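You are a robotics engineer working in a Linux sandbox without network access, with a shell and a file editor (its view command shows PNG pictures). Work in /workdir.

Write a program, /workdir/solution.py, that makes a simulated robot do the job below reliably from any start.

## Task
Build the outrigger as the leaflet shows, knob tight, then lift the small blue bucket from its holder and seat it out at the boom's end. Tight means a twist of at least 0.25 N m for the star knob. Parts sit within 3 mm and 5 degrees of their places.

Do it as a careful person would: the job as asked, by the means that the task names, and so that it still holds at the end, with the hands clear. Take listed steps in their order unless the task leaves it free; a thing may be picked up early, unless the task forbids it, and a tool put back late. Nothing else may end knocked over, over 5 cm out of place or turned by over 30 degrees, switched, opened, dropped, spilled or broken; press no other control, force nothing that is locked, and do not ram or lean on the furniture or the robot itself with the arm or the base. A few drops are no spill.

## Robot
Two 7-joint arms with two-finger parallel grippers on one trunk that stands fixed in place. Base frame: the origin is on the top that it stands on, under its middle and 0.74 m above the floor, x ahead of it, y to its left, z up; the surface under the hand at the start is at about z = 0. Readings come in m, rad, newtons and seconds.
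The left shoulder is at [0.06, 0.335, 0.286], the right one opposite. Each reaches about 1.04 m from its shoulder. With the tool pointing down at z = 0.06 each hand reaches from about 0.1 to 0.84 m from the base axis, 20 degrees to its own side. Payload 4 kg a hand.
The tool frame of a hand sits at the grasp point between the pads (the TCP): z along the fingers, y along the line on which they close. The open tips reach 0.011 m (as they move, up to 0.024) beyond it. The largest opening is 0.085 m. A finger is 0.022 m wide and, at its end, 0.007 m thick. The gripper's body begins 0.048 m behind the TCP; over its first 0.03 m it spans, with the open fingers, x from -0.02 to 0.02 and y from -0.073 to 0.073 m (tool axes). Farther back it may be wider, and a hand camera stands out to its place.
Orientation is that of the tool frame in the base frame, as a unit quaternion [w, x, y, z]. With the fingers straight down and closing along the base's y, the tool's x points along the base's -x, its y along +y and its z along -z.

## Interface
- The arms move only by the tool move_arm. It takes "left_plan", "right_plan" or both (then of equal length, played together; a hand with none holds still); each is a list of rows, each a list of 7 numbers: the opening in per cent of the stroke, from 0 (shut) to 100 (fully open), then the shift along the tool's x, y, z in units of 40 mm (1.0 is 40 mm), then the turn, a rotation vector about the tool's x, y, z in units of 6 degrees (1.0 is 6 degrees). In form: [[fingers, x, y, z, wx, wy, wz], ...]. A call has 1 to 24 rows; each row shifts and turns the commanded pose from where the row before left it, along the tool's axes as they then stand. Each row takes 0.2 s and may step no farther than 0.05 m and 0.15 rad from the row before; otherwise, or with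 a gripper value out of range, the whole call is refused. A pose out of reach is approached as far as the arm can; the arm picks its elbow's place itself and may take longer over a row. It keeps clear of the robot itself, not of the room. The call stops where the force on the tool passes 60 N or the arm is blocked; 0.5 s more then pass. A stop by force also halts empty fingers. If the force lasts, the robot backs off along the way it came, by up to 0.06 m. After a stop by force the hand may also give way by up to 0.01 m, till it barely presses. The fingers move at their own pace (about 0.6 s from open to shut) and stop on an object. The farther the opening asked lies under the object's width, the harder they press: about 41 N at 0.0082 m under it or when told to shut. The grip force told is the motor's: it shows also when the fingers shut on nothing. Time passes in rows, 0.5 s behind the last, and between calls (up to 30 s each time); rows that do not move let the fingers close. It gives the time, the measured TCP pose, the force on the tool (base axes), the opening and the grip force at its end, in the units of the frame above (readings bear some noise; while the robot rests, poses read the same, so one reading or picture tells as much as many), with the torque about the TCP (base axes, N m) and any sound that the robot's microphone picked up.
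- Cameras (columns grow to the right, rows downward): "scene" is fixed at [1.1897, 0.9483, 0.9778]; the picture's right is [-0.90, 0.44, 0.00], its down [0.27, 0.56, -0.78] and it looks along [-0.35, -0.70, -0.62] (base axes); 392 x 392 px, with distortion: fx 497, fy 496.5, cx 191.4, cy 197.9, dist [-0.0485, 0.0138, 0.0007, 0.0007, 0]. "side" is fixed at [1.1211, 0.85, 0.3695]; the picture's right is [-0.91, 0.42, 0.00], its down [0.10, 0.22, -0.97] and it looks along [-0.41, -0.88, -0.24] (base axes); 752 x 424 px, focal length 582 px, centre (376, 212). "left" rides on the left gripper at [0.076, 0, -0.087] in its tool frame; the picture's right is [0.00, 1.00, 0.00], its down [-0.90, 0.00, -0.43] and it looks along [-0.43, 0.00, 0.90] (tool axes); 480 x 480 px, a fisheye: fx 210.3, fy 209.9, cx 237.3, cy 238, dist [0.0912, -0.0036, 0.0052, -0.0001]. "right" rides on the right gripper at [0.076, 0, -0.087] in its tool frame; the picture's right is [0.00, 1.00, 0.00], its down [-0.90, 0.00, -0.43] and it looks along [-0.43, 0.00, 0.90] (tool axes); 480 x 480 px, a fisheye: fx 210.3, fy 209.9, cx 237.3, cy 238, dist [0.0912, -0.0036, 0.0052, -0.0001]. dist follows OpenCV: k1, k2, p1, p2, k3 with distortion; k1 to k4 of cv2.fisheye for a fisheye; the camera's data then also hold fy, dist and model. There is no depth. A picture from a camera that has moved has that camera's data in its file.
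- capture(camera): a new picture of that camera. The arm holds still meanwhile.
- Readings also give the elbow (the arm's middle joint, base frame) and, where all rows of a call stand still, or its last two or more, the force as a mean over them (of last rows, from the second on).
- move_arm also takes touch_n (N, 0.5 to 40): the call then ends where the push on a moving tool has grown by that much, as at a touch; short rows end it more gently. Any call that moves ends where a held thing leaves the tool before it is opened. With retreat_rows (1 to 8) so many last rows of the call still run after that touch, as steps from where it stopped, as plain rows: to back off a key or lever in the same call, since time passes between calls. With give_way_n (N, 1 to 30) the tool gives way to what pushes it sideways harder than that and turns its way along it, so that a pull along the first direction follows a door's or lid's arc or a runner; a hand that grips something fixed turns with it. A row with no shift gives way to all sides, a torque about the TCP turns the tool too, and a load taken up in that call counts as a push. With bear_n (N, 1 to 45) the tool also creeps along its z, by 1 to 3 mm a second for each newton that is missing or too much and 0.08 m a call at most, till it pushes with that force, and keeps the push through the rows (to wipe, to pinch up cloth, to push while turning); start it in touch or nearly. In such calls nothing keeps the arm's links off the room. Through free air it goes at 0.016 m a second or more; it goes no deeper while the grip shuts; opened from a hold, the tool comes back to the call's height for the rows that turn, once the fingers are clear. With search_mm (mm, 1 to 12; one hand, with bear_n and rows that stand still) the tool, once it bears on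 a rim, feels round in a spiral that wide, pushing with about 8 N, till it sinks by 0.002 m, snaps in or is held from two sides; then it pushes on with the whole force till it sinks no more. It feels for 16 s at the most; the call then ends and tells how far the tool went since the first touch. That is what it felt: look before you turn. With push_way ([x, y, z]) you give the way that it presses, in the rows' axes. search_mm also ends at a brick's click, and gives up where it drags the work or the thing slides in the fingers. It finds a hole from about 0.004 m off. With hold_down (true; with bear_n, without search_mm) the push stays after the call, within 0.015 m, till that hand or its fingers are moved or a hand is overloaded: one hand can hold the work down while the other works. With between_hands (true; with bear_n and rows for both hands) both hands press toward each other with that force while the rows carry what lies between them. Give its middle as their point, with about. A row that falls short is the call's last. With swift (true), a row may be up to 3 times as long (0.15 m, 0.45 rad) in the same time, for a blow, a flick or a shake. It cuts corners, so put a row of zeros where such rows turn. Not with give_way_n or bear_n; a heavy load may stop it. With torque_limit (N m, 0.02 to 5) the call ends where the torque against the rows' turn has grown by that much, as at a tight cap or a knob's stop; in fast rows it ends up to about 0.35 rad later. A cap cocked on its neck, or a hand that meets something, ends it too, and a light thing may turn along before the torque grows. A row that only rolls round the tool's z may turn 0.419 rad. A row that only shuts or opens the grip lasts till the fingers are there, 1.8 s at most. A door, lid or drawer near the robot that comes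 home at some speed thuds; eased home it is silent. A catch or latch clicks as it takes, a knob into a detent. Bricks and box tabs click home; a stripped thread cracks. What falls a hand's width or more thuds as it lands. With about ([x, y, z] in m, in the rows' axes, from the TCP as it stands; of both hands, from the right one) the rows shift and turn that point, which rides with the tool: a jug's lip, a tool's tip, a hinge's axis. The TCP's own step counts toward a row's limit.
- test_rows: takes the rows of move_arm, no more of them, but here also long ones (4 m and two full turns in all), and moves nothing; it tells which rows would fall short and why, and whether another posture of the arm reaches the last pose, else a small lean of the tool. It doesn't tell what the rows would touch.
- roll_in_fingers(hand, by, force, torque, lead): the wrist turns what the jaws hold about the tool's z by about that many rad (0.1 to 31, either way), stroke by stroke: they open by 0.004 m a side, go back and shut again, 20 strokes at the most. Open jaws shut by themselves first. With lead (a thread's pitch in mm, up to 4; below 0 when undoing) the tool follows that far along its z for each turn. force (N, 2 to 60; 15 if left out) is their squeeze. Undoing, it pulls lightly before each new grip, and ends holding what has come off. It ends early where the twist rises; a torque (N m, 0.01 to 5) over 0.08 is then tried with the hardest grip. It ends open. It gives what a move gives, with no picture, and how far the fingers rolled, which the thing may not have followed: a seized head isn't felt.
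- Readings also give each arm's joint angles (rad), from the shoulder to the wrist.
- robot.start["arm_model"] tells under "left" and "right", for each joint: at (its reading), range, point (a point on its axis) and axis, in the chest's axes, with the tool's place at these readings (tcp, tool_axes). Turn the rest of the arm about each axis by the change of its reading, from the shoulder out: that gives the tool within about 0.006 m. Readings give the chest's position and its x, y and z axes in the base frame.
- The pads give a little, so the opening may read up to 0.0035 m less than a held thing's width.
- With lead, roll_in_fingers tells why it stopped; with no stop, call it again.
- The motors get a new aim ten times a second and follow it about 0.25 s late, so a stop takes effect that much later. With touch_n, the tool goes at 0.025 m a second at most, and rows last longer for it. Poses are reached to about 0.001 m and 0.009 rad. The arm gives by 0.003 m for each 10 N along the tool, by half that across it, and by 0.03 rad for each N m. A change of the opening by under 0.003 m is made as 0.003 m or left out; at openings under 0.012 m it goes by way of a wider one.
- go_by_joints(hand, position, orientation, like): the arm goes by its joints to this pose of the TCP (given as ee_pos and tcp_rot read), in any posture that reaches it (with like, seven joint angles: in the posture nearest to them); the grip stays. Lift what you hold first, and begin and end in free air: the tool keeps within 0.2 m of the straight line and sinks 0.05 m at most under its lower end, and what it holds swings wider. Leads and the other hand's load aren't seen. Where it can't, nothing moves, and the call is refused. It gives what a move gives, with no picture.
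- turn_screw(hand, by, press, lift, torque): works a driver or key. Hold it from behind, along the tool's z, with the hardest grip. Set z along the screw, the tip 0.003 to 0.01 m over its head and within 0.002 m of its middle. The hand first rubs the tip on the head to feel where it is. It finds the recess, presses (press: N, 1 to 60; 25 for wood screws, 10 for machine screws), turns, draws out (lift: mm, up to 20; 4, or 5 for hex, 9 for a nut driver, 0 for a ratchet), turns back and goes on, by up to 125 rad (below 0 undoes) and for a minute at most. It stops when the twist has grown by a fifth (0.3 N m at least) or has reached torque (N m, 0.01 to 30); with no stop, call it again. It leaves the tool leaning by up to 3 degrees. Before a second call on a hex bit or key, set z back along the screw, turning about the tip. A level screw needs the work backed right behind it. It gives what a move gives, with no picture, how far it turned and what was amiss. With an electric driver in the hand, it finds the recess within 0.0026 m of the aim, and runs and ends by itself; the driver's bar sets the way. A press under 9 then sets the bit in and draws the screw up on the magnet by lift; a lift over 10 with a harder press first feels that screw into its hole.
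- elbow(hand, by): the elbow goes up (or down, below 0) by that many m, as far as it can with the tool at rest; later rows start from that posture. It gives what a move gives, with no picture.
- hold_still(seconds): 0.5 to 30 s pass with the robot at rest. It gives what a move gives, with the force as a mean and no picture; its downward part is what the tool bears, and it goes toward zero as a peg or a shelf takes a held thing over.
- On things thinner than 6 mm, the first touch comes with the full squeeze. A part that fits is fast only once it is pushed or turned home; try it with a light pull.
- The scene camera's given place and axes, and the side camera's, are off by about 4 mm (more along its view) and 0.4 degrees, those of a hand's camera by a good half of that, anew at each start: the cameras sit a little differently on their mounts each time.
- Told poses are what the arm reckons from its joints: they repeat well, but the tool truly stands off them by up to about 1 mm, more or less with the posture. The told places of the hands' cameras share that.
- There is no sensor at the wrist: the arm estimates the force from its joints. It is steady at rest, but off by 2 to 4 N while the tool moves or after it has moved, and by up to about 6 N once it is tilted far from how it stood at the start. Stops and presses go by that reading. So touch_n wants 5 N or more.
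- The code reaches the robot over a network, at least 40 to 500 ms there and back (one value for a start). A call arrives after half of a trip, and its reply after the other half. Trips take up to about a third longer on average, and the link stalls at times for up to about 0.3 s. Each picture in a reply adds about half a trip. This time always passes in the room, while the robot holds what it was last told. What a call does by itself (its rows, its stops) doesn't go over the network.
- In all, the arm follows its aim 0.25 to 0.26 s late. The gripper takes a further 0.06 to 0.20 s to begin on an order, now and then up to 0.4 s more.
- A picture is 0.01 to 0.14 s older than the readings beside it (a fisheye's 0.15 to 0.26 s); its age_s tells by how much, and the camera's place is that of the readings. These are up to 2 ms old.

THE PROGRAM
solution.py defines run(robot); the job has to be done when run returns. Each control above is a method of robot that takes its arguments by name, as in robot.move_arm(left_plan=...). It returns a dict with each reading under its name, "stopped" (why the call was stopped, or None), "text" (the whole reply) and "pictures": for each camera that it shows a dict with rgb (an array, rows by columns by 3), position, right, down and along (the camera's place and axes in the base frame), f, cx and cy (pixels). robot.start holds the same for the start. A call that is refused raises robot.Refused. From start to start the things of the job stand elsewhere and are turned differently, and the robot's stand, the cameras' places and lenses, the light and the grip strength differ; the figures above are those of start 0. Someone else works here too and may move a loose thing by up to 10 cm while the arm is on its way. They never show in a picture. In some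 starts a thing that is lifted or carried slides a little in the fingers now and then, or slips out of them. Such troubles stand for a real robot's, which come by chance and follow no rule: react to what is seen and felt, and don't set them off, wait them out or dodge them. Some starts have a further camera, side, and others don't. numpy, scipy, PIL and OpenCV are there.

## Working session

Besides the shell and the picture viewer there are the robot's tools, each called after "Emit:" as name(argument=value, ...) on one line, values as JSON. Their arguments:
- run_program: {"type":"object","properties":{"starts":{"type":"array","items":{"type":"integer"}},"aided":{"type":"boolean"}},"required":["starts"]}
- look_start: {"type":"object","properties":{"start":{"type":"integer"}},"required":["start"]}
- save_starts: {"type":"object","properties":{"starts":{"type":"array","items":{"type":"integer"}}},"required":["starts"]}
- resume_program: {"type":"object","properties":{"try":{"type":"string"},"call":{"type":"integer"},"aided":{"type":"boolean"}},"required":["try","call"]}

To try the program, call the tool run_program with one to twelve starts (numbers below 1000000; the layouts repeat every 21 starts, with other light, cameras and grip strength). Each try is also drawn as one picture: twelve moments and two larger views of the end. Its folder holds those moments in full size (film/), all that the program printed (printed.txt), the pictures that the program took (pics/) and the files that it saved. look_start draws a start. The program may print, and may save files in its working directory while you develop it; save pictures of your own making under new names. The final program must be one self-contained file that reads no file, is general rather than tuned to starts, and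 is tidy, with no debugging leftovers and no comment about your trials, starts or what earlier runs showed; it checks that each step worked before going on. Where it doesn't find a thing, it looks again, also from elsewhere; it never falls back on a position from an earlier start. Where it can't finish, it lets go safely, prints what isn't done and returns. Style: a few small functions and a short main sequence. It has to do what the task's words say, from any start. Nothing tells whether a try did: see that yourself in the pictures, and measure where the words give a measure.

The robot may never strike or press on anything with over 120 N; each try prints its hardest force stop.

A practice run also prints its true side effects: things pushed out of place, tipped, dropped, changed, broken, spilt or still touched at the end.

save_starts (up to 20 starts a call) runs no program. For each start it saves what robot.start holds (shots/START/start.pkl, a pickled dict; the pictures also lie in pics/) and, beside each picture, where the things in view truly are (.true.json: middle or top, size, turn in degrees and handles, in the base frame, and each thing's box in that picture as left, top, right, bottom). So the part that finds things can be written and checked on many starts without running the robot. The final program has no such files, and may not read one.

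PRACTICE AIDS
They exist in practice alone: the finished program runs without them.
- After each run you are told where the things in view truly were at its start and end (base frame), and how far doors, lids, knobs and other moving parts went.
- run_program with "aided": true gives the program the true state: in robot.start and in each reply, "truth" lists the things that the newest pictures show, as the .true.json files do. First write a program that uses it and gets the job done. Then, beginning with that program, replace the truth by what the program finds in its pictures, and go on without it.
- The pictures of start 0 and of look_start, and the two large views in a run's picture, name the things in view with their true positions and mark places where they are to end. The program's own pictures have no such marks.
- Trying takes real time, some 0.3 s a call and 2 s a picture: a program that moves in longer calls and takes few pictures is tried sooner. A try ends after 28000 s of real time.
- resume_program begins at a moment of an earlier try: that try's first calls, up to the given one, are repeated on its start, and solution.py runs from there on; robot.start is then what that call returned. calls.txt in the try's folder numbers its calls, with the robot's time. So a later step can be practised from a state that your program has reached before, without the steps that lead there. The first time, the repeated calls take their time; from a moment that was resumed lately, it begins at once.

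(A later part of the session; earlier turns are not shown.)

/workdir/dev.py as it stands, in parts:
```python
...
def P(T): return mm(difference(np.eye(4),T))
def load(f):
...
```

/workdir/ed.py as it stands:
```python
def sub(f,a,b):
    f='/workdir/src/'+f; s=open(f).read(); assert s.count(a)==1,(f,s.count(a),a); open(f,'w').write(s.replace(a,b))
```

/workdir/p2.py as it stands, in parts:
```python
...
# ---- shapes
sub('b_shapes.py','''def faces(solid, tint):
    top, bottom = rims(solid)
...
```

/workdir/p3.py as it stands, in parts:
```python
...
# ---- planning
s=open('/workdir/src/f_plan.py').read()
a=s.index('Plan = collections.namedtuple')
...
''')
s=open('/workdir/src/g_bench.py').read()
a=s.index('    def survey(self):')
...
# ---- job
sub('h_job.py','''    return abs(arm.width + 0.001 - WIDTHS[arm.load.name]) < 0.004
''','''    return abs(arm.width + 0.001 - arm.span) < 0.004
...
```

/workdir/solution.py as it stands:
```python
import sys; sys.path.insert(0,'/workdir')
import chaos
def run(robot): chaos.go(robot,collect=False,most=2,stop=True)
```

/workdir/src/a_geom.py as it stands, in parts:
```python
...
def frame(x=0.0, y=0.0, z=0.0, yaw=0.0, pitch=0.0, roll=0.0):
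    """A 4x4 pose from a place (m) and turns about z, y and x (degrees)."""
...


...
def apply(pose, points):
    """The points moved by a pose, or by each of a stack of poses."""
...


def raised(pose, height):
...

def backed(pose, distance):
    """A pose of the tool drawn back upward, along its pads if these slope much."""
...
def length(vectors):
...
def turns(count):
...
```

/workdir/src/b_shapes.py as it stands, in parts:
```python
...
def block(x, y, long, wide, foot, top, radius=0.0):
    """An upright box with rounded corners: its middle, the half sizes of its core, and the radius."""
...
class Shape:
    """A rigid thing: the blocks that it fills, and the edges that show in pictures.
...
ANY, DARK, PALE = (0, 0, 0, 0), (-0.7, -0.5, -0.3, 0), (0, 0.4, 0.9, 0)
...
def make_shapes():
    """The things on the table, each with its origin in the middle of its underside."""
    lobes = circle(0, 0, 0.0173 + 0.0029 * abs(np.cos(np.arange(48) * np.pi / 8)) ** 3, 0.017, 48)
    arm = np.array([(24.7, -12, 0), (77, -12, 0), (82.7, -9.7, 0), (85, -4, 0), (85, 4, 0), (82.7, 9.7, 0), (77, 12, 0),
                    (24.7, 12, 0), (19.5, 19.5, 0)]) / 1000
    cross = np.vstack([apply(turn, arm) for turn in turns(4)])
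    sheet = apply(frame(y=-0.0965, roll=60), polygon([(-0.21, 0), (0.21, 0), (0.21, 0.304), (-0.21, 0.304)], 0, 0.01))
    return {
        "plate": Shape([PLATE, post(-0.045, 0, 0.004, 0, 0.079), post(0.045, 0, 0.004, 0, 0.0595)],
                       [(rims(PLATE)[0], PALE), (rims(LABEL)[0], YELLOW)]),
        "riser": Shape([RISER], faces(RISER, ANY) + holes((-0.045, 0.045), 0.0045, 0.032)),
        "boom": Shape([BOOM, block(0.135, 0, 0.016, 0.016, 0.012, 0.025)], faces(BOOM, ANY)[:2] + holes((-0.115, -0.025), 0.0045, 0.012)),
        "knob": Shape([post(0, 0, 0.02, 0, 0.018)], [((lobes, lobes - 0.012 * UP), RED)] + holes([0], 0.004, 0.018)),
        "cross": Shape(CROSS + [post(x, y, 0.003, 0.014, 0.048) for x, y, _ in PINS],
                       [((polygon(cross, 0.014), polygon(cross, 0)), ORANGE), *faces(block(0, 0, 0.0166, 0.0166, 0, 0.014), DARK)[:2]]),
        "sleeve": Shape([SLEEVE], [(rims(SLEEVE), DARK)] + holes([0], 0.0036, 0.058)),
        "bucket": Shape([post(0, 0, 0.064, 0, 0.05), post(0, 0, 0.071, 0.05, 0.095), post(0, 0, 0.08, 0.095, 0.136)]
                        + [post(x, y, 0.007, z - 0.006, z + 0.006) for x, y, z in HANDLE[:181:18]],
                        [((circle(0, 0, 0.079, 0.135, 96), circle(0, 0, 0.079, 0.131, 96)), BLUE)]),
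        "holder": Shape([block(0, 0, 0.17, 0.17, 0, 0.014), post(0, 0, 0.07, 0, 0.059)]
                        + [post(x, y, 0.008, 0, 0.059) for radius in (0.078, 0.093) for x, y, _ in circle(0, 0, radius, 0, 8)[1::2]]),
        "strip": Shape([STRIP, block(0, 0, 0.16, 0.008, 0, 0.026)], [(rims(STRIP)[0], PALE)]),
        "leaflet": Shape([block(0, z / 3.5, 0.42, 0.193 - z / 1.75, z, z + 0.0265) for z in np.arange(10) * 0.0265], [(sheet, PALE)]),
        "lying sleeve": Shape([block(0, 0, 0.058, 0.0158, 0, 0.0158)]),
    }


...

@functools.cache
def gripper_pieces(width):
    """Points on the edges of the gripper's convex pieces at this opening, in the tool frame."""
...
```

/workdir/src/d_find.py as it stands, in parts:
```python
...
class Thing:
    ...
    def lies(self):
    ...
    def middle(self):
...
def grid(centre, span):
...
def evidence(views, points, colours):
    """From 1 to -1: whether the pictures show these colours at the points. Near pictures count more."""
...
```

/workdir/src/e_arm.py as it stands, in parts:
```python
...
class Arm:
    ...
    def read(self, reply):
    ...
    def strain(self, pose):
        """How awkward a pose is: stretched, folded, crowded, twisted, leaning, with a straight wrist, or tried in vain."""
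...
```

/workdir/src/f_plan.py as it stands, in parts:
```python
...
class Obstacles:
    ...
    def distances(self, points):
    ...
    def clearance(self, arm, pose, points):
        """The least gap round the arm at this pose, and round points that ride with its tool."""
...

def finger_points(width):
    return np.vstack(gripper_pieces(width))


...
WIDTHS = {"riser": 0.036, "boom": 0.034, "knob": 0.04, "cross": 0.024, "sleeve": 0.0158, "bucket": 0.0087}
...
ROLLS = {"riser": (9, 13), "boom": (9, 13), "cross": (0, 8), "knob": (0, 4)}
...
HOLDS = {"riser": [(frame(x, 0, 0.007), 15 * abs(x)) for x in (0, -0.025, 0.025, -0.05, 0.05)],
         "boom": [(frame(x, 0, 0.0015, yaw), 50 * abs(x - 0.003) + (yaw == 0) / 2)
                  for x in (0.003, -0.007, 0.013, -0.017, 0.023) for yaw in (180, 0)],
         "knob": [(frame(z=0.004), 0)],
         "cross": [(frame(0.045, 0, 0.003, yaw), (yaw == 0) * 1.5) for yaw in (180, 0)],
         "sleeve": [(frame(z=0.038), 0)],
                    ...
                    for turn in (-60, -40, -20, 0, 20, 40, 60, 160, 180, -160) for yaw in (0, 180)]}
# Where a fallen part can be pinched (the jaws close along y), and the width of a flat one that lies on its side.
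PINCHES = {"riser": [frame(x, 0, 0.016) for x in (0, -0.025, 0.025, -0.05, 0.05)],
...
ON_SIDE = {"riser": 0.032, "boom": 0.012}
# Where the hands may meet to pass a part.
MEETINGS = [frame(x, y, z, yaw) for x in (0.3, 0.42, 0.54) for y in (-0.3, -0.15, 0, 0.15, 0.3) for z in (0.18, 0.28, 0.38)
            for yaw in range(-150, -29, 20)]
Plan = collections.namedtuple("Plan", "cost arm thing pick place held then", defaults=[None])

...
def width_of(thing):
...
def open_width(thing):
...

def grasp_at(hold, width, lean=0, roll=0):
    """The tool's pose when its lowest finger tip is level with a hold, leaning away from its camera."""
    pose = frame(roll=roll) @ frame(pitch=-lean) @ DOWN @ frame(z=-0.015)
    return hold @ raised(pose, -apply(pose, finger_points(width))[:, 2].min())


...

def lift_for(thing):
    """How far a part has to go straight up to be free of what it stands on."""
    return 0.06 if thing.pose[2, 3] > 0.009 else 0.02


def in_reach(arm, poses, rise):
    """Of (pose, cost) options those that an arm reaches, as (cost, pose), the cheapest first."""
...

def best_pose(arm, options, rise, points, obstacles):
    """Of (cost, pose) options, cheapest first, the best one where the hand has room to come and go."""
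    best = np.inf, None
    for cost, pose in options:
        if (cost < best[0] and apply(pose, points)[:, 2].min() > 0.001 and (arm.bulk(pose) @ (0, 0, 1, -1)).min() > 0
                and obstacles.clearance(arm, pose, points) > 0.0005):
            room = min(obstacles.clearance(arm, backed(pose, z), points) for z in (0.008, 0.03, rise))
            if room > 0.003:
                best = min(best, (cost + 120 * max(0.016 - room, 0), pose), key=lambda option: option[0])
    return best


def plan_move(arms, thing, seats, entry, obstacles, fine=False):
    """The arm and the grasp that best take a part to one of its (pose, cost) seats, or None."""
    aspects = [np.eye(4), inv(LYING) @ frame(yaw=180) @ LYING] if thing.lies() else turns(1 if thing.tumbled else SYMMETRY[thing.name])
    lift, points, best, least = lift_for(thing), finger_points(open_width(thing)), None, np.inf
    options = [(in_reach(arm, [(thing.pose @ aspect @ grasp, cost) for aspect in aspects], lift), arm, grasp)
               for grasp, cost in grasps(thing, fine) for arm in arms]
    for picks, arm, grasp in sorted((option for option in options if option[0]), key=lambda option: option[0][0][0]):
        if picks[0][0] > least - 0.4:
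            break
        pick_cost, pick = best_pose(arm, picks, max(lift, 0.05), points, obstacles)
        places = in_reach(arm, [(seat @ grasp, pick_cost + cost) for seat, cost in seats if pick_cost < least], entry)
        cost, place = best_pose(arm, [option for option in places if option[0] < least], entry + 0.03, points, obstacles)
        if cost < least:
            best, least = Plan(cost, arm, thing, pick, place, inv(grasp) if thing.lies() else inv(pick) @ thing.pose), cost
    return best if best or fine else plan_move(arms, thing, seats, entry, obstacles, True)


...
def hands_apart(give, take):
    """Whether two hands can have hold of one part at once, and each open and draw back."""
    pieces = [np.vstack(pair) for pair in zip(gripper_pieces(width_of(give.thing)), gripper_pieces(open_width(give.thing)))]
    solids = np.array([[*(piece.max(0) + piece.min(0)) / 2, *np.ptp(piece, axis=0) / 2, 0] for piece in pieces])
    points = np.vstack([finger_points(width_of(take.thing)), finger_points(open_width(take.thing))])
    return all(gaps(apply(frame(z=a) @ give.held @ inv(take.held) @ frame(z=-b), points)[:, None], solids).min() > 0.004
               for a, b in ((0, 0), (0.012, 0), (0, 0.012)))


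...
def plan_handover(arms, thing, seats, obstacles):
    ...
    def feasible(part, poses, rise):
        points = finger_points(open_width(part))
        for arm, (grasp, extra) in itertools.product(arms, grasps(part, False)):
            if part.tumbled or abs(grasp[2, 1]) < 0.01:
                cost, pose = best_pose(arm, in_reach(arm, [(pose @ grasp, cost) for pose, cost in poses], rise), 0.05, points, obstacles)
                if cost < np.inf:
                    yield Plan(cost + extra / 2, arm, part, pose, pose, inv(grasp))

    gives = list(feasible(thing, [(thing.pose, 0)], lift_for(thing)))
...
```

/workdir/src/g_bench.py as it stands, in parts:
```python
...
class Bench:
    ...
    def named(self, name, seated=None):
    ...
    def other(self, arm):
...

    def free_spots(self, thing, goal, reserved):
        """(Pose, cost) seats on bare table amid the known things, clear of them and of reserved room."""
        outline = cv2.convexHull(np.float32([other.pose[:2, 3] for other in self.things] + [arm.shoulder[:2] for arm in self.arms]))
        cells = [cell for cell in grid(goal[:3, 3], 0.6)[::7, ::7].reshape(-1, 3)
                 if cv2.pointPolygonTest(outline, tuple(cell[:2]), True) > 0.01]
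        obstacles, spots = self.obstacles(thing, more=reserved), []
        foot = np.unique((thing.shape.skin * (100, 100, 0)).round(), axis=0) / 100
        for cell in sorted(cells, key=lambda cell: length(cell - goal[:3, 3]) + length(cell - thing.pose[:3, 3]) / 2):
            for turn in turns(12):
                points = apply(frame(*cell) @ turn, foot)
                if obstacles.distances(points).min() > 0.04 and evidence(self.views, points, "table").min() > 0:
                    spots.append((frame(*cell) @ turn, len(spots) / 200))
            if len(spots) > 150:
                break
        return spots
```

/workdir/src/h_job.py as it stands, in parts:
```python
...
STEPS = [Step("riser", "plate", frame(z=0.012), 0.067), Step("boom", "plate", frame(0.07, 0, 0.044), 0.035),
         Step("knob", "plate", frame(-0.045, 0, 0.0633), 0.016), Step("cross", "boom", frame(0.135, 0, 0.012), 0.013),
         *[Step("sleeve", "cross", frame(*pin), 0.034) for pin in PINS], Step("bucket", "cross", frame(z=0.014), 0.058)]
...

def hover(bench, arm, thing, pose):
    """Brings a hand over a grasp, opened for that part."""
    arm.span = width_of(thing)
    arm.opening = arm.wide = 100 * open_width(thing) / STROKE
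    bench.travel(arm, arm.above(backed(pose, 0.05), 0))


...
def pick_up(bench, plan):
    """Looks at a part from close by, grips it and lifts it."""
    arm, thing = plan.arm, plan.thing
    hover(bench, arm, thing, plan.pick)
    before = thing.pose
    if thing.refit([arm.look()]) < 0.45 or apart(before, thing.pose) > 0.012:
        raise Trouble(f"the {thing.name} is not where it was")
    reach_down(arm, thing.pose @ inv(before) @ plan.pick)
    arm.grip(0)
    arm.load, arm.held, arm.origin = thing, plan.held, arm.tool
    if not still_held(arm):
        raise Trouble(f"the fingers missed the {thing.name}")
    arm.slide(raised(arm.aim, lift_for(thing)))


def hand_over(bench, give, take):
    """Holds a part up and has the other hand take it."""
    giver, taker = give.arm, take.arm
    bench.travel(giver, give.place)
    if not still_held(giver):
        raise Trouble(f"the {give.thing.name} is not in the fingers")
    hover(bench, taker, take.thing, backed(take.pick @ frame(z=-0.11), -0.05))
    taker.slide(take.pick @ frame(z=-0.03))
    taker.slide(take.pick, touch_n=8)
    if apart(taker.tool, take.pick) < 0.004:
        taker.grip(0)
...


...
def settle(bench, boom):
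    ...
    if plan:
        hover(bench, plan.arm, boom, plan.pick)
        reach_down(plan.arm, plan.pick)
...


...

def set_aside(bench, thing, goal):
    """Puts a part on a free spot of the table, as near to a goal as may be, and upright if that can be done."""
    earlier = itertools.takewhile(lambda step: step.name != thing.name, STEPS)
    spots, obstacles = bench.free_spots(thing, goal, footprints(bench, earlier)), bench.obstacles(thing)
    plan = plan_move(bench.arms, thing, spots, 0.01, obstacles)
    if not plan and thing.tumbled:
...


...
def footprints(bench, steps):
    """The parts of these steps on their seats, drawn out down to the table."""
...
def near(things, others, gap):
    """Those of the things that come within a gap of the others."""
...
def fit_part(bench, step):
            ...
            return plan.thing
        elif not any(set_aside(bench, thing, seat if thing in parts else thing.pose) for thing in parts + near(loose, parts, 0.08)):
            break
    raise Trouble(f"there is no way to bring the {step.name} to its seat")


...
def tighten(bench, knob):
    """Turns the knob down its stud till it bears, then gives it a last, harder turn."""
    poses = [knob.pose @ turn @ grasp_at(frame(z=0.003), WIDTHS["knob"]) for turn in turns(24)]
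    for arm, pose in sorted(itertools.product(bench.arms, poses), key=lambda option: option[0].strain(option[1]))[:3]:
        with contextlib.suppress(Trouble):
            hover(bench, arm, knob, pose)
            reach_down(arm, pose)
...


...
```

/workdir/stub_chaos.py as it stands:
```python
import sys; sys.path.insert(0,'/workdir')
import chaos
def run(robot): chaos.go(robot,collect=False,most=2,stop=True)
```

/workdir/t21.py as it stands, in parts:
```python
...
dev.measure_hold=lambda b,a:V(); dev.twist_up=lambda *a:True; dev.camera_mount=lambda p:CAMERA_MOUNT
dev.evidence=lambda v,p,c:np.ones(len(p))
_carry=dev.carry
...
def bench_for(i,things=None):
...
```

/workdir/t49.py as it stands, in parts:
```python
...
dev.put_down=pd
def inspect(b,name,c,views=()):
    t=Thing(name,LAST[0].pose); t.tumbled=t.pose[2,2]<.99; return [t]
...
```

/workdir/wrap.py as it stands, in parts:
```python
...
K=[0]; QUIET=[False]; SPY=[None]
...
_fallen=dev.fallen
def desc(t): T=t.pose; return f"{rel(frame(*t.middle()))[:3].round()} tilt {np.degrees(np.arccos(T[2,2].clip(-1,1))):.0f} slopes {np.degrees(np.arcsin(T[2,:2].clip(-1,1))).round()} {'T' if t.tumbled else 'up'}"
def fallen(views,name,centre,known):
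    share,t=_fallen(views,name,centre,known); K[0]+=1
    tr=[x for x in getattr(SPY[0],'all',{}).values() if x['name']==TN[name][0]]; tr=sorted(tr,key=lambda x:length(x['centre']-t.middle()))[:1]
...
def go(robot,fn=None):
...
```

```bash
cd /workdir && cat > e1.py <<'EOF'
from ed import sub
import re
s=open('src/f_plan.py').read()
a=s.index('# Where a fallen part can be pinched'); b=s.index('# Where the hands may meet')
s=s[:a]+'''# Where a fallen part can be pinched (the jaws close along y), how wide it is there, and how little that is liked.
PINCHES = {"riser": [(frame(x, 0, 0.016, roll=roll), span, 20 * abs(x))
                     for x in (0, -0.025, 0.025, -0.05, 0.05) for roll, span in ((0, 0.036), (90, 0.032))],
           "boom": [(frame(x, 0, 0.006, roll=roll), span, 20 * abs(x))
                    for x in (0.003, -0.007, 0.013, -0.017, 0.023, -0.032, 0.038) for roll, span in ((0, 0.034), (90, 0.012))],
           "knob": [(turn @ frame(z=0.01), 0.04, 0) for turn in turns(24)[:12]],
           "cross": [(turn @ frame(0.045, 0, 0.007, roll=roll), span, 0) for turn in turns(4) for roll, span in ((0, 0.024), (90, 0.014))],
           "sleeve": [(turn @ frame(z=0.043), 0.0158, 0) for turn in turns(24)[:12]] + [(frame(z=0.029, roll=90), 0.058, 3)],
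           "bucket": [(turn @ frame(0, 0.073, 0.118, roll=-8.5), 0.0087, 0) for turn in turns(24)]}
'''+s[b:]
a=s.index('Plan = collections'); b=s.index('def grasp_at')
s=s[:a]+'''Grasp = collections.namedtuple("Grasp", "pose cost span wide")
Plan = collections.namedtuple("Plan", "cost arm thing grasp pick place held then", defaults=[None])


'''+s[b:]
a=s.index('def grasp_at'); b=s.index('def lift_for')
s=s[:a]+'''def grasp_at(hold, span, lean=0, roll=0, cost=0.0, margin=0.018):
    """The grasp whose lowest finger tip is level with a hold, the tool leaning away from its camera."""
    pose = frame(roll=roll) @ frame(pitch=-lean) @ DOWN @ frame(z=-0.015)
    return Grasp(hold @ raised(pose, -apply(pose, finger_points(span))[:, 2].min()), cost, span, span + margin + 0.016 * (span < 0.01))


def pinches(thing, leans, fine):
    """The ways to take a fallen part by a pair of its sides, with the hand clear of the rest of it."""
    least = min(abs((thing.pose @ place)[2, 1]) for place, _, _ in PINCHES[thing.name])
    rolls = (0, -12, 12) if fine and thing.name in ("riser", "boom") else (0,)
    depths = (0.009, 0.0045, -0.003) if thing.name == "riser" else (0.009, 0.0045)
    for (place, span, cost), side, lean, roll, depth in itertools.product(PINCHES[thing.name], turns(2), leans, rolls, depths):
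        x, y, z = (thing.pose @ place)[2, :3]
        if abs(y) < least + 0.3:
            hold = place @ frame(pitch=np.degrees(np.arctan2(x, z))) @ side @ frame(z=-depth)
            grasp = grasp_at(hold, span, lean, roll, cost + 60 * (0.009 - depth) + abs(roll) / 6, 0.012 if fine and not roll else 0.018)
            free = abs(grasp.pose[:3, 2] @ place[:3, 0]) < 0.8 or thing.name in ("knob", "sleeve")
            if free and (grasp.pose[2, 2] < 0 or thing.name != "bucket"):
                yield grasp


def grasps(thing, fine):
    """The ways to hold a part, in coarse or fine steps, with the tool's pose in the part's frame."""
    span, leans = WIDTHS[thing.name], range(-25, 66, 5) if fine else (0, 10, 20, 30, 40, 50, -15)
    if thing.tumbled:
        return list(pinches(thing, leans, fine))
    if thing.lies():
        across = [grasp_at(inv(LYING) @ frame(x, 0, 0.0012, 180), span, lean, roll, 40 * (0.014 - x) + abs(roll) / 12)
                  for x in (0.014, 0, -0.014) for lean in (leans if fine else (0, 15, 35, 45, 55)) for roll in (0, -12, 12)]
        return across + [grasp_at(inv(LYING) @ frame(0, y, 0.0012, 90), 0.058, lean, cost=2)
                         for y in (0, -0.006, 0.006) for lean in leans if fine]
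    most = ROLLS.get(thing.name, (0, 0))[fine]
    return [grasp_at(hold, span, lean, roll, cost + abs(roll) / 2.5 + abs(lean) / 40)
            for hold, cost in HOLDS[thing.name] for lean in leans for roll in {0, *range(-most, most + 1, 2)}]


'''+s[b:]
open('src/f_plan.py','w').write(s)
sub('f_plan.py','''    lift, points, best, least = lift_for(thing), finger_points(open_width(thing)), None, np.inf
    options = [(in_reach(arm, [(thing.pose @ aspect @ grasp, cost) for aspect in aspects], lift), arm, grasp)
               for grasp, cost in grasps(thing, fine) for arm in arms]
''','''    lift, best, least = lift_for(thing), None, np.inf
    options = [(in_reach(arm, [(thing.pose @ aspect @ grasp.pose, grasp.cost) for aspect in aspects], lift), arm, grasp)
               for grasp in grasps(thing, fine) for arm in arms]
''')
sub('f_plan.py','''        pick_cost, pick = best_pose(arm, picks, max(lift, 0.05), points, obstacles)
        places = in_reach(arm, [(seat @ grasp, pick_cost + cost) for seat, cost in seats if pick_cost < least], entry)
        cost, place = best_pose(arm, [option for option in places if option[0] < least], entry + 0.03, points, obstacles)
        if cost < least:
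            best, least = Plan(cost, arm, thing, pick, place, inv(grasp) if thing.lies() else inv(pick) @ thing.pose), cost
''','''        pick_cost, pick = best_pose(arm, picks, max(lift, 0.05), grasp, obstacles)
        places = in_reach(arm, [(seat @ grasp.pose, pick_cost + cost) for seat, cost in seats if pick_cost < least], entry)
        cost, place = best_pose(arm, [option for option in places if option[0] < least], entry + 0.03, grasp, obstacles)
        if cost < least:
            best, least = Plan(cost, arm, thing, grasp, pick, place, inv(grasp.pose) if thing.lies() else inv(pick) @ thing.pose), cost
''')
sub('f_plan.py','''def best_pose(arm, options, rise, points, obstacles):
    """Of (cost, pose) options, cheapest first, the best one where the hand has room to come and go."""
    best = np.inf, None
''','''def best_pose(arm, options, rise, grasp, obstacles):
    """Of (cost, pose) options, cheapest first, the best one where the opened hand has room to come and go."""
    best, points = (np.inf, None), finger_points(grasp.wide)
''')
sub('f_plan.py','''zip(gripper_pieces(width_of(give.thing)), gripper_pieces(open_width(give.thing)))]''','''zip(gripper_pieces(give.grasp.span), gripper_pieces(give.grasp.wide))]''')
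sub('f_plan.py','''[finger_points(width_of(take.thing)), finger_points(open_width(take.thing))]''','''[finger_points(take.grasp.span), finger_points(take.grasp.wide)]''')
sub('f_plan.py','''        points = finger_points(open_width(part))
        for arm, (grasp, extra) in itertools.product(arms, grasps(part, False)):
            if part.tumbled or abs(grasp[2, 1]) < 0.01:
                cost, pose = best_pose(arm, in_reach(arm, [(pose @ grasp, cost) for pose, cost in poses], rise), 0.05, points, obstacles)
                if cost < np.inf:
                    yield Plan(cost + extra / 2, arm, part, pose, pose, inv(grasp))
''','''        for arm, grasp in itertools.product(arms, grasps(part, False)):
            if part.tumbled or abs(grasp.pose[2, 1]) < 0.01:
                options = in_reach(arm, [(pose @ grasp.pose, cost) for pose, cost in poses], rise)
                cost, pose = best_pose(arm, options, 0.05, grasp, obstacles)
                if cost < np.inf:
                    yield Plan(cost + grasp.cost / 2, arm, part, grasp, pose, pose, inv(grasp.pose))
''')
sub('f_plan.py','''def finger_points(width):''','''@functools.cache
def finger_points(width):''')
sub('h_job.py','''def hover(bench, arm, thing, pose):
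    """Brings a hand over a grasp, opened for that part."""
    arm.span = width_of(thing)
    arm.opening = arm.wide = 100 * open_width(thing) / STROKE
''','''def hover(bench, arm, grasp, pose):
    """Brings a hand over a pose, opened for a grasp there."""
    arm.span = grasp.span
    arm.opening = arm.wide = 100 * grasp.wide / STROKE
''')
sub('h_job.py','hover(bench, arm, thing, plan.pick)','hover(bench, arm, plan.grasp, plan.pick)')
sub('h_job.py','hover(bench, taker, take.thing,','hover(bench, taker, take.grasp,')
sub('h_job.py','hover(bench, plan.arm, boom, plan.pick)','hover(bench, plan.arm, plan.grasp, plan.pick)')
sub('h_job.py','''    poses = [knob.pose @ turn @ grasp_at(frame(z=0.003), WIDTHS["knob"]) for turn in turns(24)]
''','''    grasp = grasp_at(frame(z=0.003), WIDTHS["knob"])
    poses = [knob.pose @ turn @ grasp.pose for turn in turns(24)]
''')
sub('h_job.py','hover(bench, arm, knob, pose)','hover(bench, arm, grasp, pose)')
# leaflet
sub('b_shapes.py','''        "leaflet": Shape([block(0, z / 3.5, 0.42, 0.193 - z / 1.75, z, z + 0.0265) for z in np.arange(10) * 0.0265], [(sheet, PALE)]),
''','''        "leaflet": Shape([block(0, (a + b) / 7, 0.42, 0.193 - (a + b) / 3.5, a, b) for a, b in zip(tiers, tiers[1:])], [(sheet, PALE)]),
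''')
sub('b_shapes.py','''    sheet = apply(''','''    tiers = 0.265 * np.linspace(0, 1, 15) ** 1.3
    sheet = apply(''')
# free spots
s=open('src/g_bench.py').read()
a=s.index('    def free_spots')
s=s[:a]+'''    def free_spots(self, thing, goal, reserved):
        """(Pose, cost) seats on bare table amid the known things, clear of them and of reserved room; the roomy and near first."""
        outline = cv2.convexHull(np.float32([other.pose[:2, 3] for other in self.things] + [arm.shoulder[:2] for arm in self.arms]))
        obstacles, spots = self.obstacles(thing, more=reserved), []
        foot = np.unique((thing.shape.skin * (100, 100, 0)).round(), axis=0) / 100
        for cell in grid(goal[:3, 3], 0.6)[::7, ::7].reshape(-1, 3):
            if cv2.pointPolygonTest(outline, tuple(cell[:2]), True) > 0.01 and obstacles.distances(cell[None]) > 0.02:
                poses, way = frame(*cell) @ np.array(turns(12)), length(cell - goal[:3, 3]) + length(cell - thing.middle()) / 2
                rooms = obstacles.distances(apply(poses, foot).reshape(-1, 3)).reshape(12, -1).min(1)
                bare = evidence(self.views, apply(poses, foot), "table").min(1) > 0
                spots += [(pose, 3 * way + 50 * max(0.04 - room, 0)) for pose, room in zip(poses[bare], rooms[bare]) if room > 0.012]
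        spots.sort(key=lambda spot: spot[1])
        return [(pose, cost - spots[0][1]) for pose, cost in spots[:150]]
'''
open('src/g_bench.py','w').write(s)
sub('h_job.py','''def set_aside(bench, thing, goal):
    """Puts a part on a free spot of the table, as near to a goal as may be, and upright if that can be done."""
    earlier = itertools.takewhile(lambda step: step.name != thing.name, STEPS)
    spots, obstacles = bench.free_spots(thing, goal, footprints(bench, earlier)), bench.obstacles(thing)
''','''def set_aside(bench, thing, goal, crowded=()):
    """Puts a part on a free spot of the table, near a goal and far from crowded parts, and upright if that can be done."""
    reserved = footprints(bench, itertools.takewhile(lambda step: step.name != thing.name, STEPS))
    reserved += [Thing(part.name, part.pose, Shape(part.shape.solids + (0, 0, 0, 0, 0, 0.07, 0.07))) for part in crowded]
    spots, obstacles = bench.free_spots(thing, goal, reserved), bench.obstacles(thing)
''')
sub('h_job.py','''        elif not any(set_aside(bench, thing, seat if thing in parts else thing.pose) for thing in parts + near(loose, parts, 0.08)):
            break
''','''        elif not (any(set_aside(bench, part, seat) for part in parts)
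                  or any(set_aside(bench, thing, thing.pose, parts) for thing in near(loose, parts, 0.08))):
            break
''')
EOF
python3 e1.py; grep -n "width_of\|open_width\|on_side" src/*.py wrap.py chaos.py t21.py t49.py t36.py; sed -i 's/dev.evidence=lambda v,p,c:np.ones(len(p))/dev.evidence=lambda v,p,c:np.ones(p.shape[:-1])/' t21.py; sed -i 's/def inspect(b,name,c,views=()):/def inspect(b,g,views=()):\n    name=g.name/' t49.py
python3 - <<'EOF'
s=open('wrap.py').read()
s=s.replace('''def fallen(views,name,centre,known):
    share,t=_fallen(views,name,centre,known); K[0]+=1''','''def fallen(views,bare,guess):
    name,centre,known=guess.name,guess.pose,B[0].things+[t for t in B[0].earlier if not B[0].named(t.name) and t.name!=guess.name]
    share,t=_fallen(views,bare,guess); K[0]+=1''')
open('wrap.py','w').write(s)
EOF
time python3 t53.py runs/031_start145 3 09;  time python3 t53.py runs/031_start137 3 16; time bash all21.sh
```

```text
[('plate', array([0., 0.])), ('leaflet', array([ 79., 236.])), ('bucket', array([-283.,   93.])), ('holder', array([-283.,   93.])), ('strip', array([ 379., -174.])), ('cross', array([330., -18.])), ('knob', array([-186., -207.])), ('boom', array([  78., -186.])), ('riser', array([  0., -25.])), ('sleeve', array([153., -47.])), ('sleeve', array([ 403., -238.])), ('sleeve', array([ 339., -225.])), ('sleeve', array([466.,  20.]))]
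118
[array([-198., -102.,  165.]), array([-198., -102.,  -15.]), array([-178., -122.,   15.]), array([-178., -122., -165.]), array([-139., -122.,   15.]), array([-139., -122., -165.]), array([ -59., -122.,   15.]), array([ -59., -122., -165.]), array([-178.,  -82.,  165.]), array([-178.,  -82.,  -15.]), array([ -79., -102.,  165.]), array([ -79., -102.,  -15.]), array([ -40., -102.,  165.]), array([ -40., -102.,  -15.]), array([-119., -102.,  165.]), array([-119., -102.,  -15.]), array([-178.,  -42., -105.]), array([-178.,  -42.,   75.]), array([ -99., -122., -165.]), array([ -99., -122.,   15.])]
0.34327111321935677
[('plate', array([-0., -0.])), ('leaflet', array([  2., 281.])), ('bucket', array([-264.,    7.])), ('holder', array([-264.,    7.])), ('strip', array([ 379., -173.])), ('cross', array([437.,  73.])), ('knob', array([-250., -165.])), ('boom', array([ -19., -175.])), ('riser', array([ 85., 155.])), ('sleeve', array([190.,  10.])), ('sleeve', array([136., -89.])), ('sleeve', array([ 482., -118.])), ('sleeve', array([ 182., -151.]))]
150
[array([158.,  96., -15.]), array([158.,  96., 165.]), array([119.,  96., -15.]), array([119.,  96., 165.]), array([198.,  96., -15.]), array([198.,  96., 165.]), array([198., 136.,  15.]), array([ 198.,  136., -165.]), array([218.,  76., -15.]), array([218.,  76., 165.]), array([218.,  76., -45.]), array([218.,  76., 135.]), array([  59.,  116., -165.]), array([ 59., 116.,  15.]), array([238.,  57., -45.]), array([238.,  57., 135.]), array([  99.,  116., -165.]), array([ 99., 116.,  15.]), array([257.,  76., -45.]), array([257.,  76., 135.])]
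None
0 rise:r c0.8 | boom:r c1.8 t15 | settle:r c0.4 t0 r0 | knob:r c0.3 t10 | cros:l c0.0 | slee:l c0.0 | slee:l c0.3 t10 | slee:l c1.1 t20 | slee:r c1.4 t30 | buck:r c0.4 (7s, 1399 rows)
1 slee>TABLE:r c0.1 | rise:r c0.1 | boom:l c0.2 | settle:l c0.0 t0 r0 | knob:r c0.7 t20 | cros:r c0.0 | slee:l c0.0 | slee:l c0.0 | slee:l c0.0 | slee:r c1.8 t30 | buck:r c0.3 (9s, 1870 rows)
2 rise:l c0.0 | slee>TABLE:l c0.0 | boom:l c0.2 | settle:l c0.0 t0 r0 | knob>TABLE:l c4.4 t50 | knob:r c0.0 | cros:r c0.0 | slee:r c0.0 | slee:l c0.0 | slee:l c0.0 | slee:l c0.7 t15 | buck:r c0.3 (10s, 1848 rows)
3 rise:r c0.1 | boom>TABLE:r c5.9 t12 r7 | boom:r c0.5 | settle:r c0.4 t0 r0 | knob:r c0.6 t10 | slee>TABLE:l c0.0 | cros:l c0.0 | slee:l c0.0 | slee:l c0.0 | slee:l c0.3 t10 | slee:r c0.3 t10 | buck:r c0.4 (9s, 1664 rows)
4 rise:r c0.1 | boom:r c1.0 t15 | settle:l c0.0 t0 r0 | knob:r c0.0 | cros:r c0.0 | slee:r c0.0 | slee:l c0.0 | slee:l c0.0 | slee:l c0.0 | buck:r c0.2 (8s, 1737 rows)
5 rise:l c0.1 | boom:r c0.7 | settle:l c0.1 t0 r0 | knob:r c0.5 t15 | cros:l c0.0 | slee:r c0.0 | slee:r c0.0 | slee:r c0.0 | slee:l c1.5 t30 | buck:l c1.3 t17 (8s, 1578 rows)
6 rise:r c0.4 t10 | boom>TABLE:r c4.9 r9 | boom:r c1.1 t10 | settle:r c0.4 t0 r0 | knob:r c0.7 t20 | slee>TABLE:l c0.0 | cros:l c0.0 | slee:l c0.0 | slee:r c0.0 | slee:l c0.3 t10 | slee>TABLE:r c1.6 | slee:r c3.1 t25 | buck:r c0.4 (14s, 1845 rows)
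7 rise:r c0.1 | slee>TABLE:l c0.0 | boom>TABLE:r c3.9 t17 r7 | boom:r c1.6 r1 | settle:r c0.4 t0 r0 | knob:r c2.0 | slee>TABLE:r c0.0 | cros:l c0.0 | slee:l c0.0 | slee:r c0.0 | slee:r c0.3 t10 | slee:r c2.6 t10 | buck:r c0.4 (10s, 1791 rows)
8 slee>TABLE:r c0.1 | rise:r c0.1 | boom:r c0.4 | settle:r c0.2 t0 r0 | knob:r c0.0 | cros:r c0.0 | slee:r c0.0 | slee:r c0.0 | slee:r c0.4 t10 | slee:r c0.8 t20 | buck:r c0.4 (6s, 1498 rows)
9 slee>TABLE:r c0.0 | rise:l c0.0 | slee>TABLE:r c0.0 | boom:l c0.2 | settle:l c0.0 t0 r0 | knob:r c0.3 t10 | cros:r c0.0 | slee:l c0.0 | slee:l c0.0 | slee:r c0.0 | slee:l c0.0 | buck:r c0.2 (9s, 1976 rows)
10 rise:l c1.1 | boom:r c1.2 t15 | settle:l c0.6 t0 r0 | knob:l c1.2 t20 | slee>TABLE:r c0.7 | cros:r c0.2 | slee:r c0.0 | slee:r c0.0 | slee:r c0.1 | slee:l c0.3 t10 | buck:r c2.8 (9s, 1716 rows)
11 rise:l c0.0 | slee>TABLE:l c0.0 | boom:l c0.2 | settle:l c0.0 t0 r0 | knob:r c1.3 t20 | cros:r c0.0 | slee:r c0.0 | slee:r c0.0 | slee:r c0.0 | slee:r c0.3 t10 | buck:r c0.2 (8s, 1647 rows)
12 rise:l c0.0 | cros>TABLE:r c0.0 | boom:r c0.5 | settle:l c0.0 t0 r0 | knob:r c0.3 t10 | cros:r c0.0 | slee:r c0.0 | slee:r c0.0 | slee:l c0.0 | slee:r c1.0 t20 | buck:r c0.2 (9s, 1922 rows)
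13 rise:r c0.8 | boom>TABLE:r c6.0 t17 r9 | boom:r c1.4 t15 | settle:r c0.4 t0 r0 | knob:r c0.0 | slee>TABLE:r c0.0 | cros:l c0.0 | slee:r c0.0 | slee:r c0.3 t10 | slee:l c0.0 | slee:r c0.6 t10 | buck:r c0.1 (9s, 1704 rows)
14 rise:l c0.0 | boom:l c1.5 t10 | settle:l c0.0 t0 r0 | knob:r c0.7 t20 | cros:r c0.0 | slee:l c0.0 | slee:l c0.0 | slee:r c0.3 | slee:r c0.3 t10 | buck:r c0.2 (8s, 1609 rows)
15 rise:l c0.2 | boom:r c0.8 | settle:l c0.8 t0 r0 | knob:l c0.0 | cros:r c0.9 t20 | slee:r c0.0 | slee:r c0.0 | slee:r c0.0 | slee:r c0.0 | buck:l c0.3 | slow2 (9s, 1532 rows)
16 slee>TABLE:l c0.1 | rise:l c0.0 | cros>TABLE:r c0.0 | slee>TABLE:r c0.0 | boom:l c0.2 | settle:l c0.0 t0 r0 | knob:l c0.7 t20 | cros:r c0.0 | slee:l c0.0 | slee:l c0.0 | slee:l c0.0 | slee:l c0.0 | buck:r c0.3 (10s, 1944 rows)
17 rise:r c0.1 | cros>TABLE:l c0.0 | boom>TABLE:r c4.1 t17 r7 | boom:r c0.5 | settle:r c0.4 t0 r0 | knob:r c0.3 t10 | cros:l c0.0 | slee:r c0.3 t10 | slee:l c0.3 t10 | slee:l c0.0 | slee:l c1.3 t30 | buck:r c0.4 (10s, 1770 rows)
18 slee>TABLE:r c0.1 | rise:r c0.2 | slee>TABLE:r c0.3 | boom>TABLE:r c6.5 t17 r9 | boom:r c3.4 t15 r3 | settle:r c0.4 t0 r0 | knob:r c0.3 t10 | cros:l c0.0 | slee:r c0.0 | slee:l c0.3 t10 | slee:r c0.4 | slee:r c0.7 t20 | buck:r c0.4 (9s, 1766 rows)
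19 rise:l c0.0 | boom:l c0.2 | settle:l c0.0 t0 r0 | knob:r c0.3 t10 | cros:r c0.0 | slee:r c0.3 t10 | slee:l c0.5 t15 | slee:r c1.0 | slee:r c2.0 t30 | buck:r c0.3 (10s, 1639 rows)
20 rise:r c0.1 | boom>TABLE:r c7.1 t13 r9 | boom:r c1.1 t10 | settle:r c0.4 t0 r0 | knob:r c0.3 t10 | slee>TABLE:l c0.0 | cros:l c0.0 | slee:l c0.3 t10 | slee:l c0.3 t10 | slee:l c0.0 | slee:l c0.6 | buck:r c0.4 (10s, 1642 rows)
real	0m7.881s
user	0m7.771s
sys	0m0.205s

real	0m15.356s
user	0m15.424s
sys	0m0.124s

real	1m41.292s
user	3m10.803s
sys	0m2.474s
```

```bash
cd /workdir && cat > e1.py <<'EOF'
from ed import sub
sub('b_shapes.py','''[block(0, (a + b) / 7, 0.42, 0.193 - (a + b) / 3.5, a, b) for a, b in zip(tiers, tiers[1:])], [(sheet, PALE)]),
''','''[block(0, z / 3.5, 0.42, 0.193 - z / 1.75, z - 0.0095, z + 0.0095) for z in np.arange(15) * 0.019], [(sheet, PALE)]),
''')
sub('b_shapes.py','''    tiers = 0.265 * np.linspace(0, 1, 15) ** 1.3
''','')
EOF
python3 e1.py
cat > t52.py <<'EOF'
from t50 import *
from t21 import bench_for
f=sys.argv[1]; i=int(f.split('start')[1].split('/')[0])
V,name,centre,known,pose,tr=pickle.load(open(f,'rb'))
b=bench_for(i%21); t=b.named(name)[0]; b.things=[b.plate]+[Thing(n,p) for n,p in known[1:]]+[t]
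t.pose=pose; t.tumbled=True; L=b.named('leaflet')[0]; print(P(inv(L.pose)@frame(*t.middle())), P(inv(L.pose)@t.pose)); L.pose=L.pose@frame(y=.02); ob=b.obstacles(t)
G=grasps(t,True); res=[]
for g in G:
    pts=finger_points(g.wide)
    for arm in b.arms:
        p=t.pose@g.pose; s=max(arm.strain(p),arm.strain(raised(p,lift_for(t))))
        if s<np.inf:
            res.append((round(min(ob.clearance(arm,backed(p,z),pts) for z in (0,.008,.03,.06))*1000,1),round(ob.distances(apply(p,pts)).min()*1000,1),round(s,1),arm.side,P(inv(b.plate.pose)@p)[:3],round(np.degrees(np.arccos(-p[2,2]))),g.wide))
print(len(G),len(res))
for r in sorted(res,key=lambda r:-r[0])[:8]: print(*r)
for r in sorted(res,key=lambda r:-r[1])[:8]: print(*r)
EOF
python3 t52.py runs/031_start137/fallen16.pkl
```

```text
[  71.37 -116.3    17.98    0.      0.   -139.79] [  71.75 -132.3    17.98  -89.99   -1.08    1.08]
1440 1930
20.4 20.4 0.4 right [ 29.91 159.2   47.94] 13 0.05
20.4 20.4 0.1 left [ 29.91 159.2   47.94] 13 0.05
20.4 20.4 0.1 right [ 29.91 159.2   47.94] 13 0.05
20.2 20.2 0.4 right [ 28.62 159.09  48.61] 16 0.05
20.2 20.2 0.1 left [ 28.62 159.09  48.61] 16 0.05
20.2 20.2 0.1 right [ 28.62 159.09  48.61] 16 0.05
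20.1 20.1 0.3 right [ 31.21 159.33  47.09] 12 0.05
20.1 20.1 0.0 left [ 31.21 159.33  47.09] 12 0.05
20.4 20.4 0.4 right [ 29.91 159.2   47.94] 13 0.05
20.4 20.4 0.1 left [ 29.91 159.2   47.94] 13 0.05
20.4 20.4 0.1 right [ 29.91 159.2   47.94] 13 0.05
20.2 20.2 0.4 right [ 28.62 159.09  48.61] 16 0.05
20.2 20.2 0.1 left [ 28.62 159.09  48.61] 16 0.05
20.2 20.2 0.1 right [ 28.62 159.09  48.61] 16 0.05
20.1 20.1 0.3 right [ 31.21 159.33  47.09] 12 0.05
20.1 20.1 0.0 left [ 31.21 159.33  47.09] 12 0.05
```

```bash
cd /workdir && cat > e1.py <<'EOF'
from ed import sub
sub('b_shapes.py','''        "leaflet": Shape([block(0, z / 3.5, 0.42, 0.193 - z / 1.75, z - 0.0095, z + 0.0095) for z in np.arange(15) * 0.019], [(sheet, PALE)]),
''','''        # The leaflet's foot is drawn in a little: a finger may brush it to fetch what has slid against it.
        "leaflet": Shape([block(0, 0.004 + 0.26 * z, 0.42, 0.185 - 0.52 * z, z - 0.01, z + 0.01) for z in np.arange(14) * 0.02],
                         [(sheet, PALE)]),
''')
EOF
python3 e1.py; python3 t53.py runs/031_start137 3 16 | tail -1
cat > brief.sh <<'EOF'
#!/bin/bash
# brief.sh RUN : one block per start
for d in $(ls -d runs/$1_start* | sort -V); do echo "== $d: $(grep -c search_mm $d/log.txt) searches; $(grep -c go_by_joints $d/log.txt) flips; $(grep -c '=== .* DONE' $d/log.txt) parts; $(tail -1 $d/log.txt)"; grep -E "TROUBLE|Error|DROP|^fallen|^hand_over" $d/log.txt | grep -v purpose | sed 's/ views share//; s/\[[0-9.]*s\]//; s/\. / /g; s/\.\]/]/g; s/  */ /g' | cut -c1-130 | head -${2:-12}; done
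EOF
(python3 t49.py 0 12 > v/o1.txt 2>&1 & python3 t49.py 12 24 > v/o2.txt 2>&1; wait); cat v/o1.txt v/o2.txt | sed 's/HAND[^|]*/HAND /g' | cut -c1-200; cp stub_chaos.py solution.py
```

```text
None
Still running in the background as job /tmp/bash_jobs.1000/7bef492ceb13 (pid 8953).
```

```bash
cd /workdir && cat v/o1.txt v/o2.txt | sed 's/HAND[^|]*/HAND /g' | cut -c1-200; ps aux | grep t49 | head
```

```text
ok  0 riser 0,90 at [87. 56.] | rise>TABLE:l c1.4 t50 | HAND | rise:r c0.1 (30s)
ok  1 boom -2.6,180 at [  -8. -145.] | slee>TABLE:r c0.2 | boom>TABLE:l c0.5 t20 | HAND | boom:l c0.2 | settle:l c0.0 t0 r0 (51s)
ok  12 cross 0,180 at [317.  24.] | cros>TABLE:r c1.4 t50 | HAND | cros:r c0.0 (8s)
BAD 13 bucket 84,0 at [319.  19.] | buck>TABLE:r c1.1 t42 | slow7 | buck:l c0.1 | FAIL there is no clear way for the left arm (82s)
ok  14 riser 0,90 at [-66.  89.] | rise>TABLE:r c1.0 t50 | HAND | slow4 | rise:r c0.1 (30s)
ok  15 boom -2.6,180 at [ 159. -114.] | boom>TABLE:r c1.5 t50 | HAND | boom:r c0.7 | settle:l c0.8 t0 r0 (21s)
agent     8990  0.0  0.0   4320  2644 ?        S    12:05   0:00 grep t49
```

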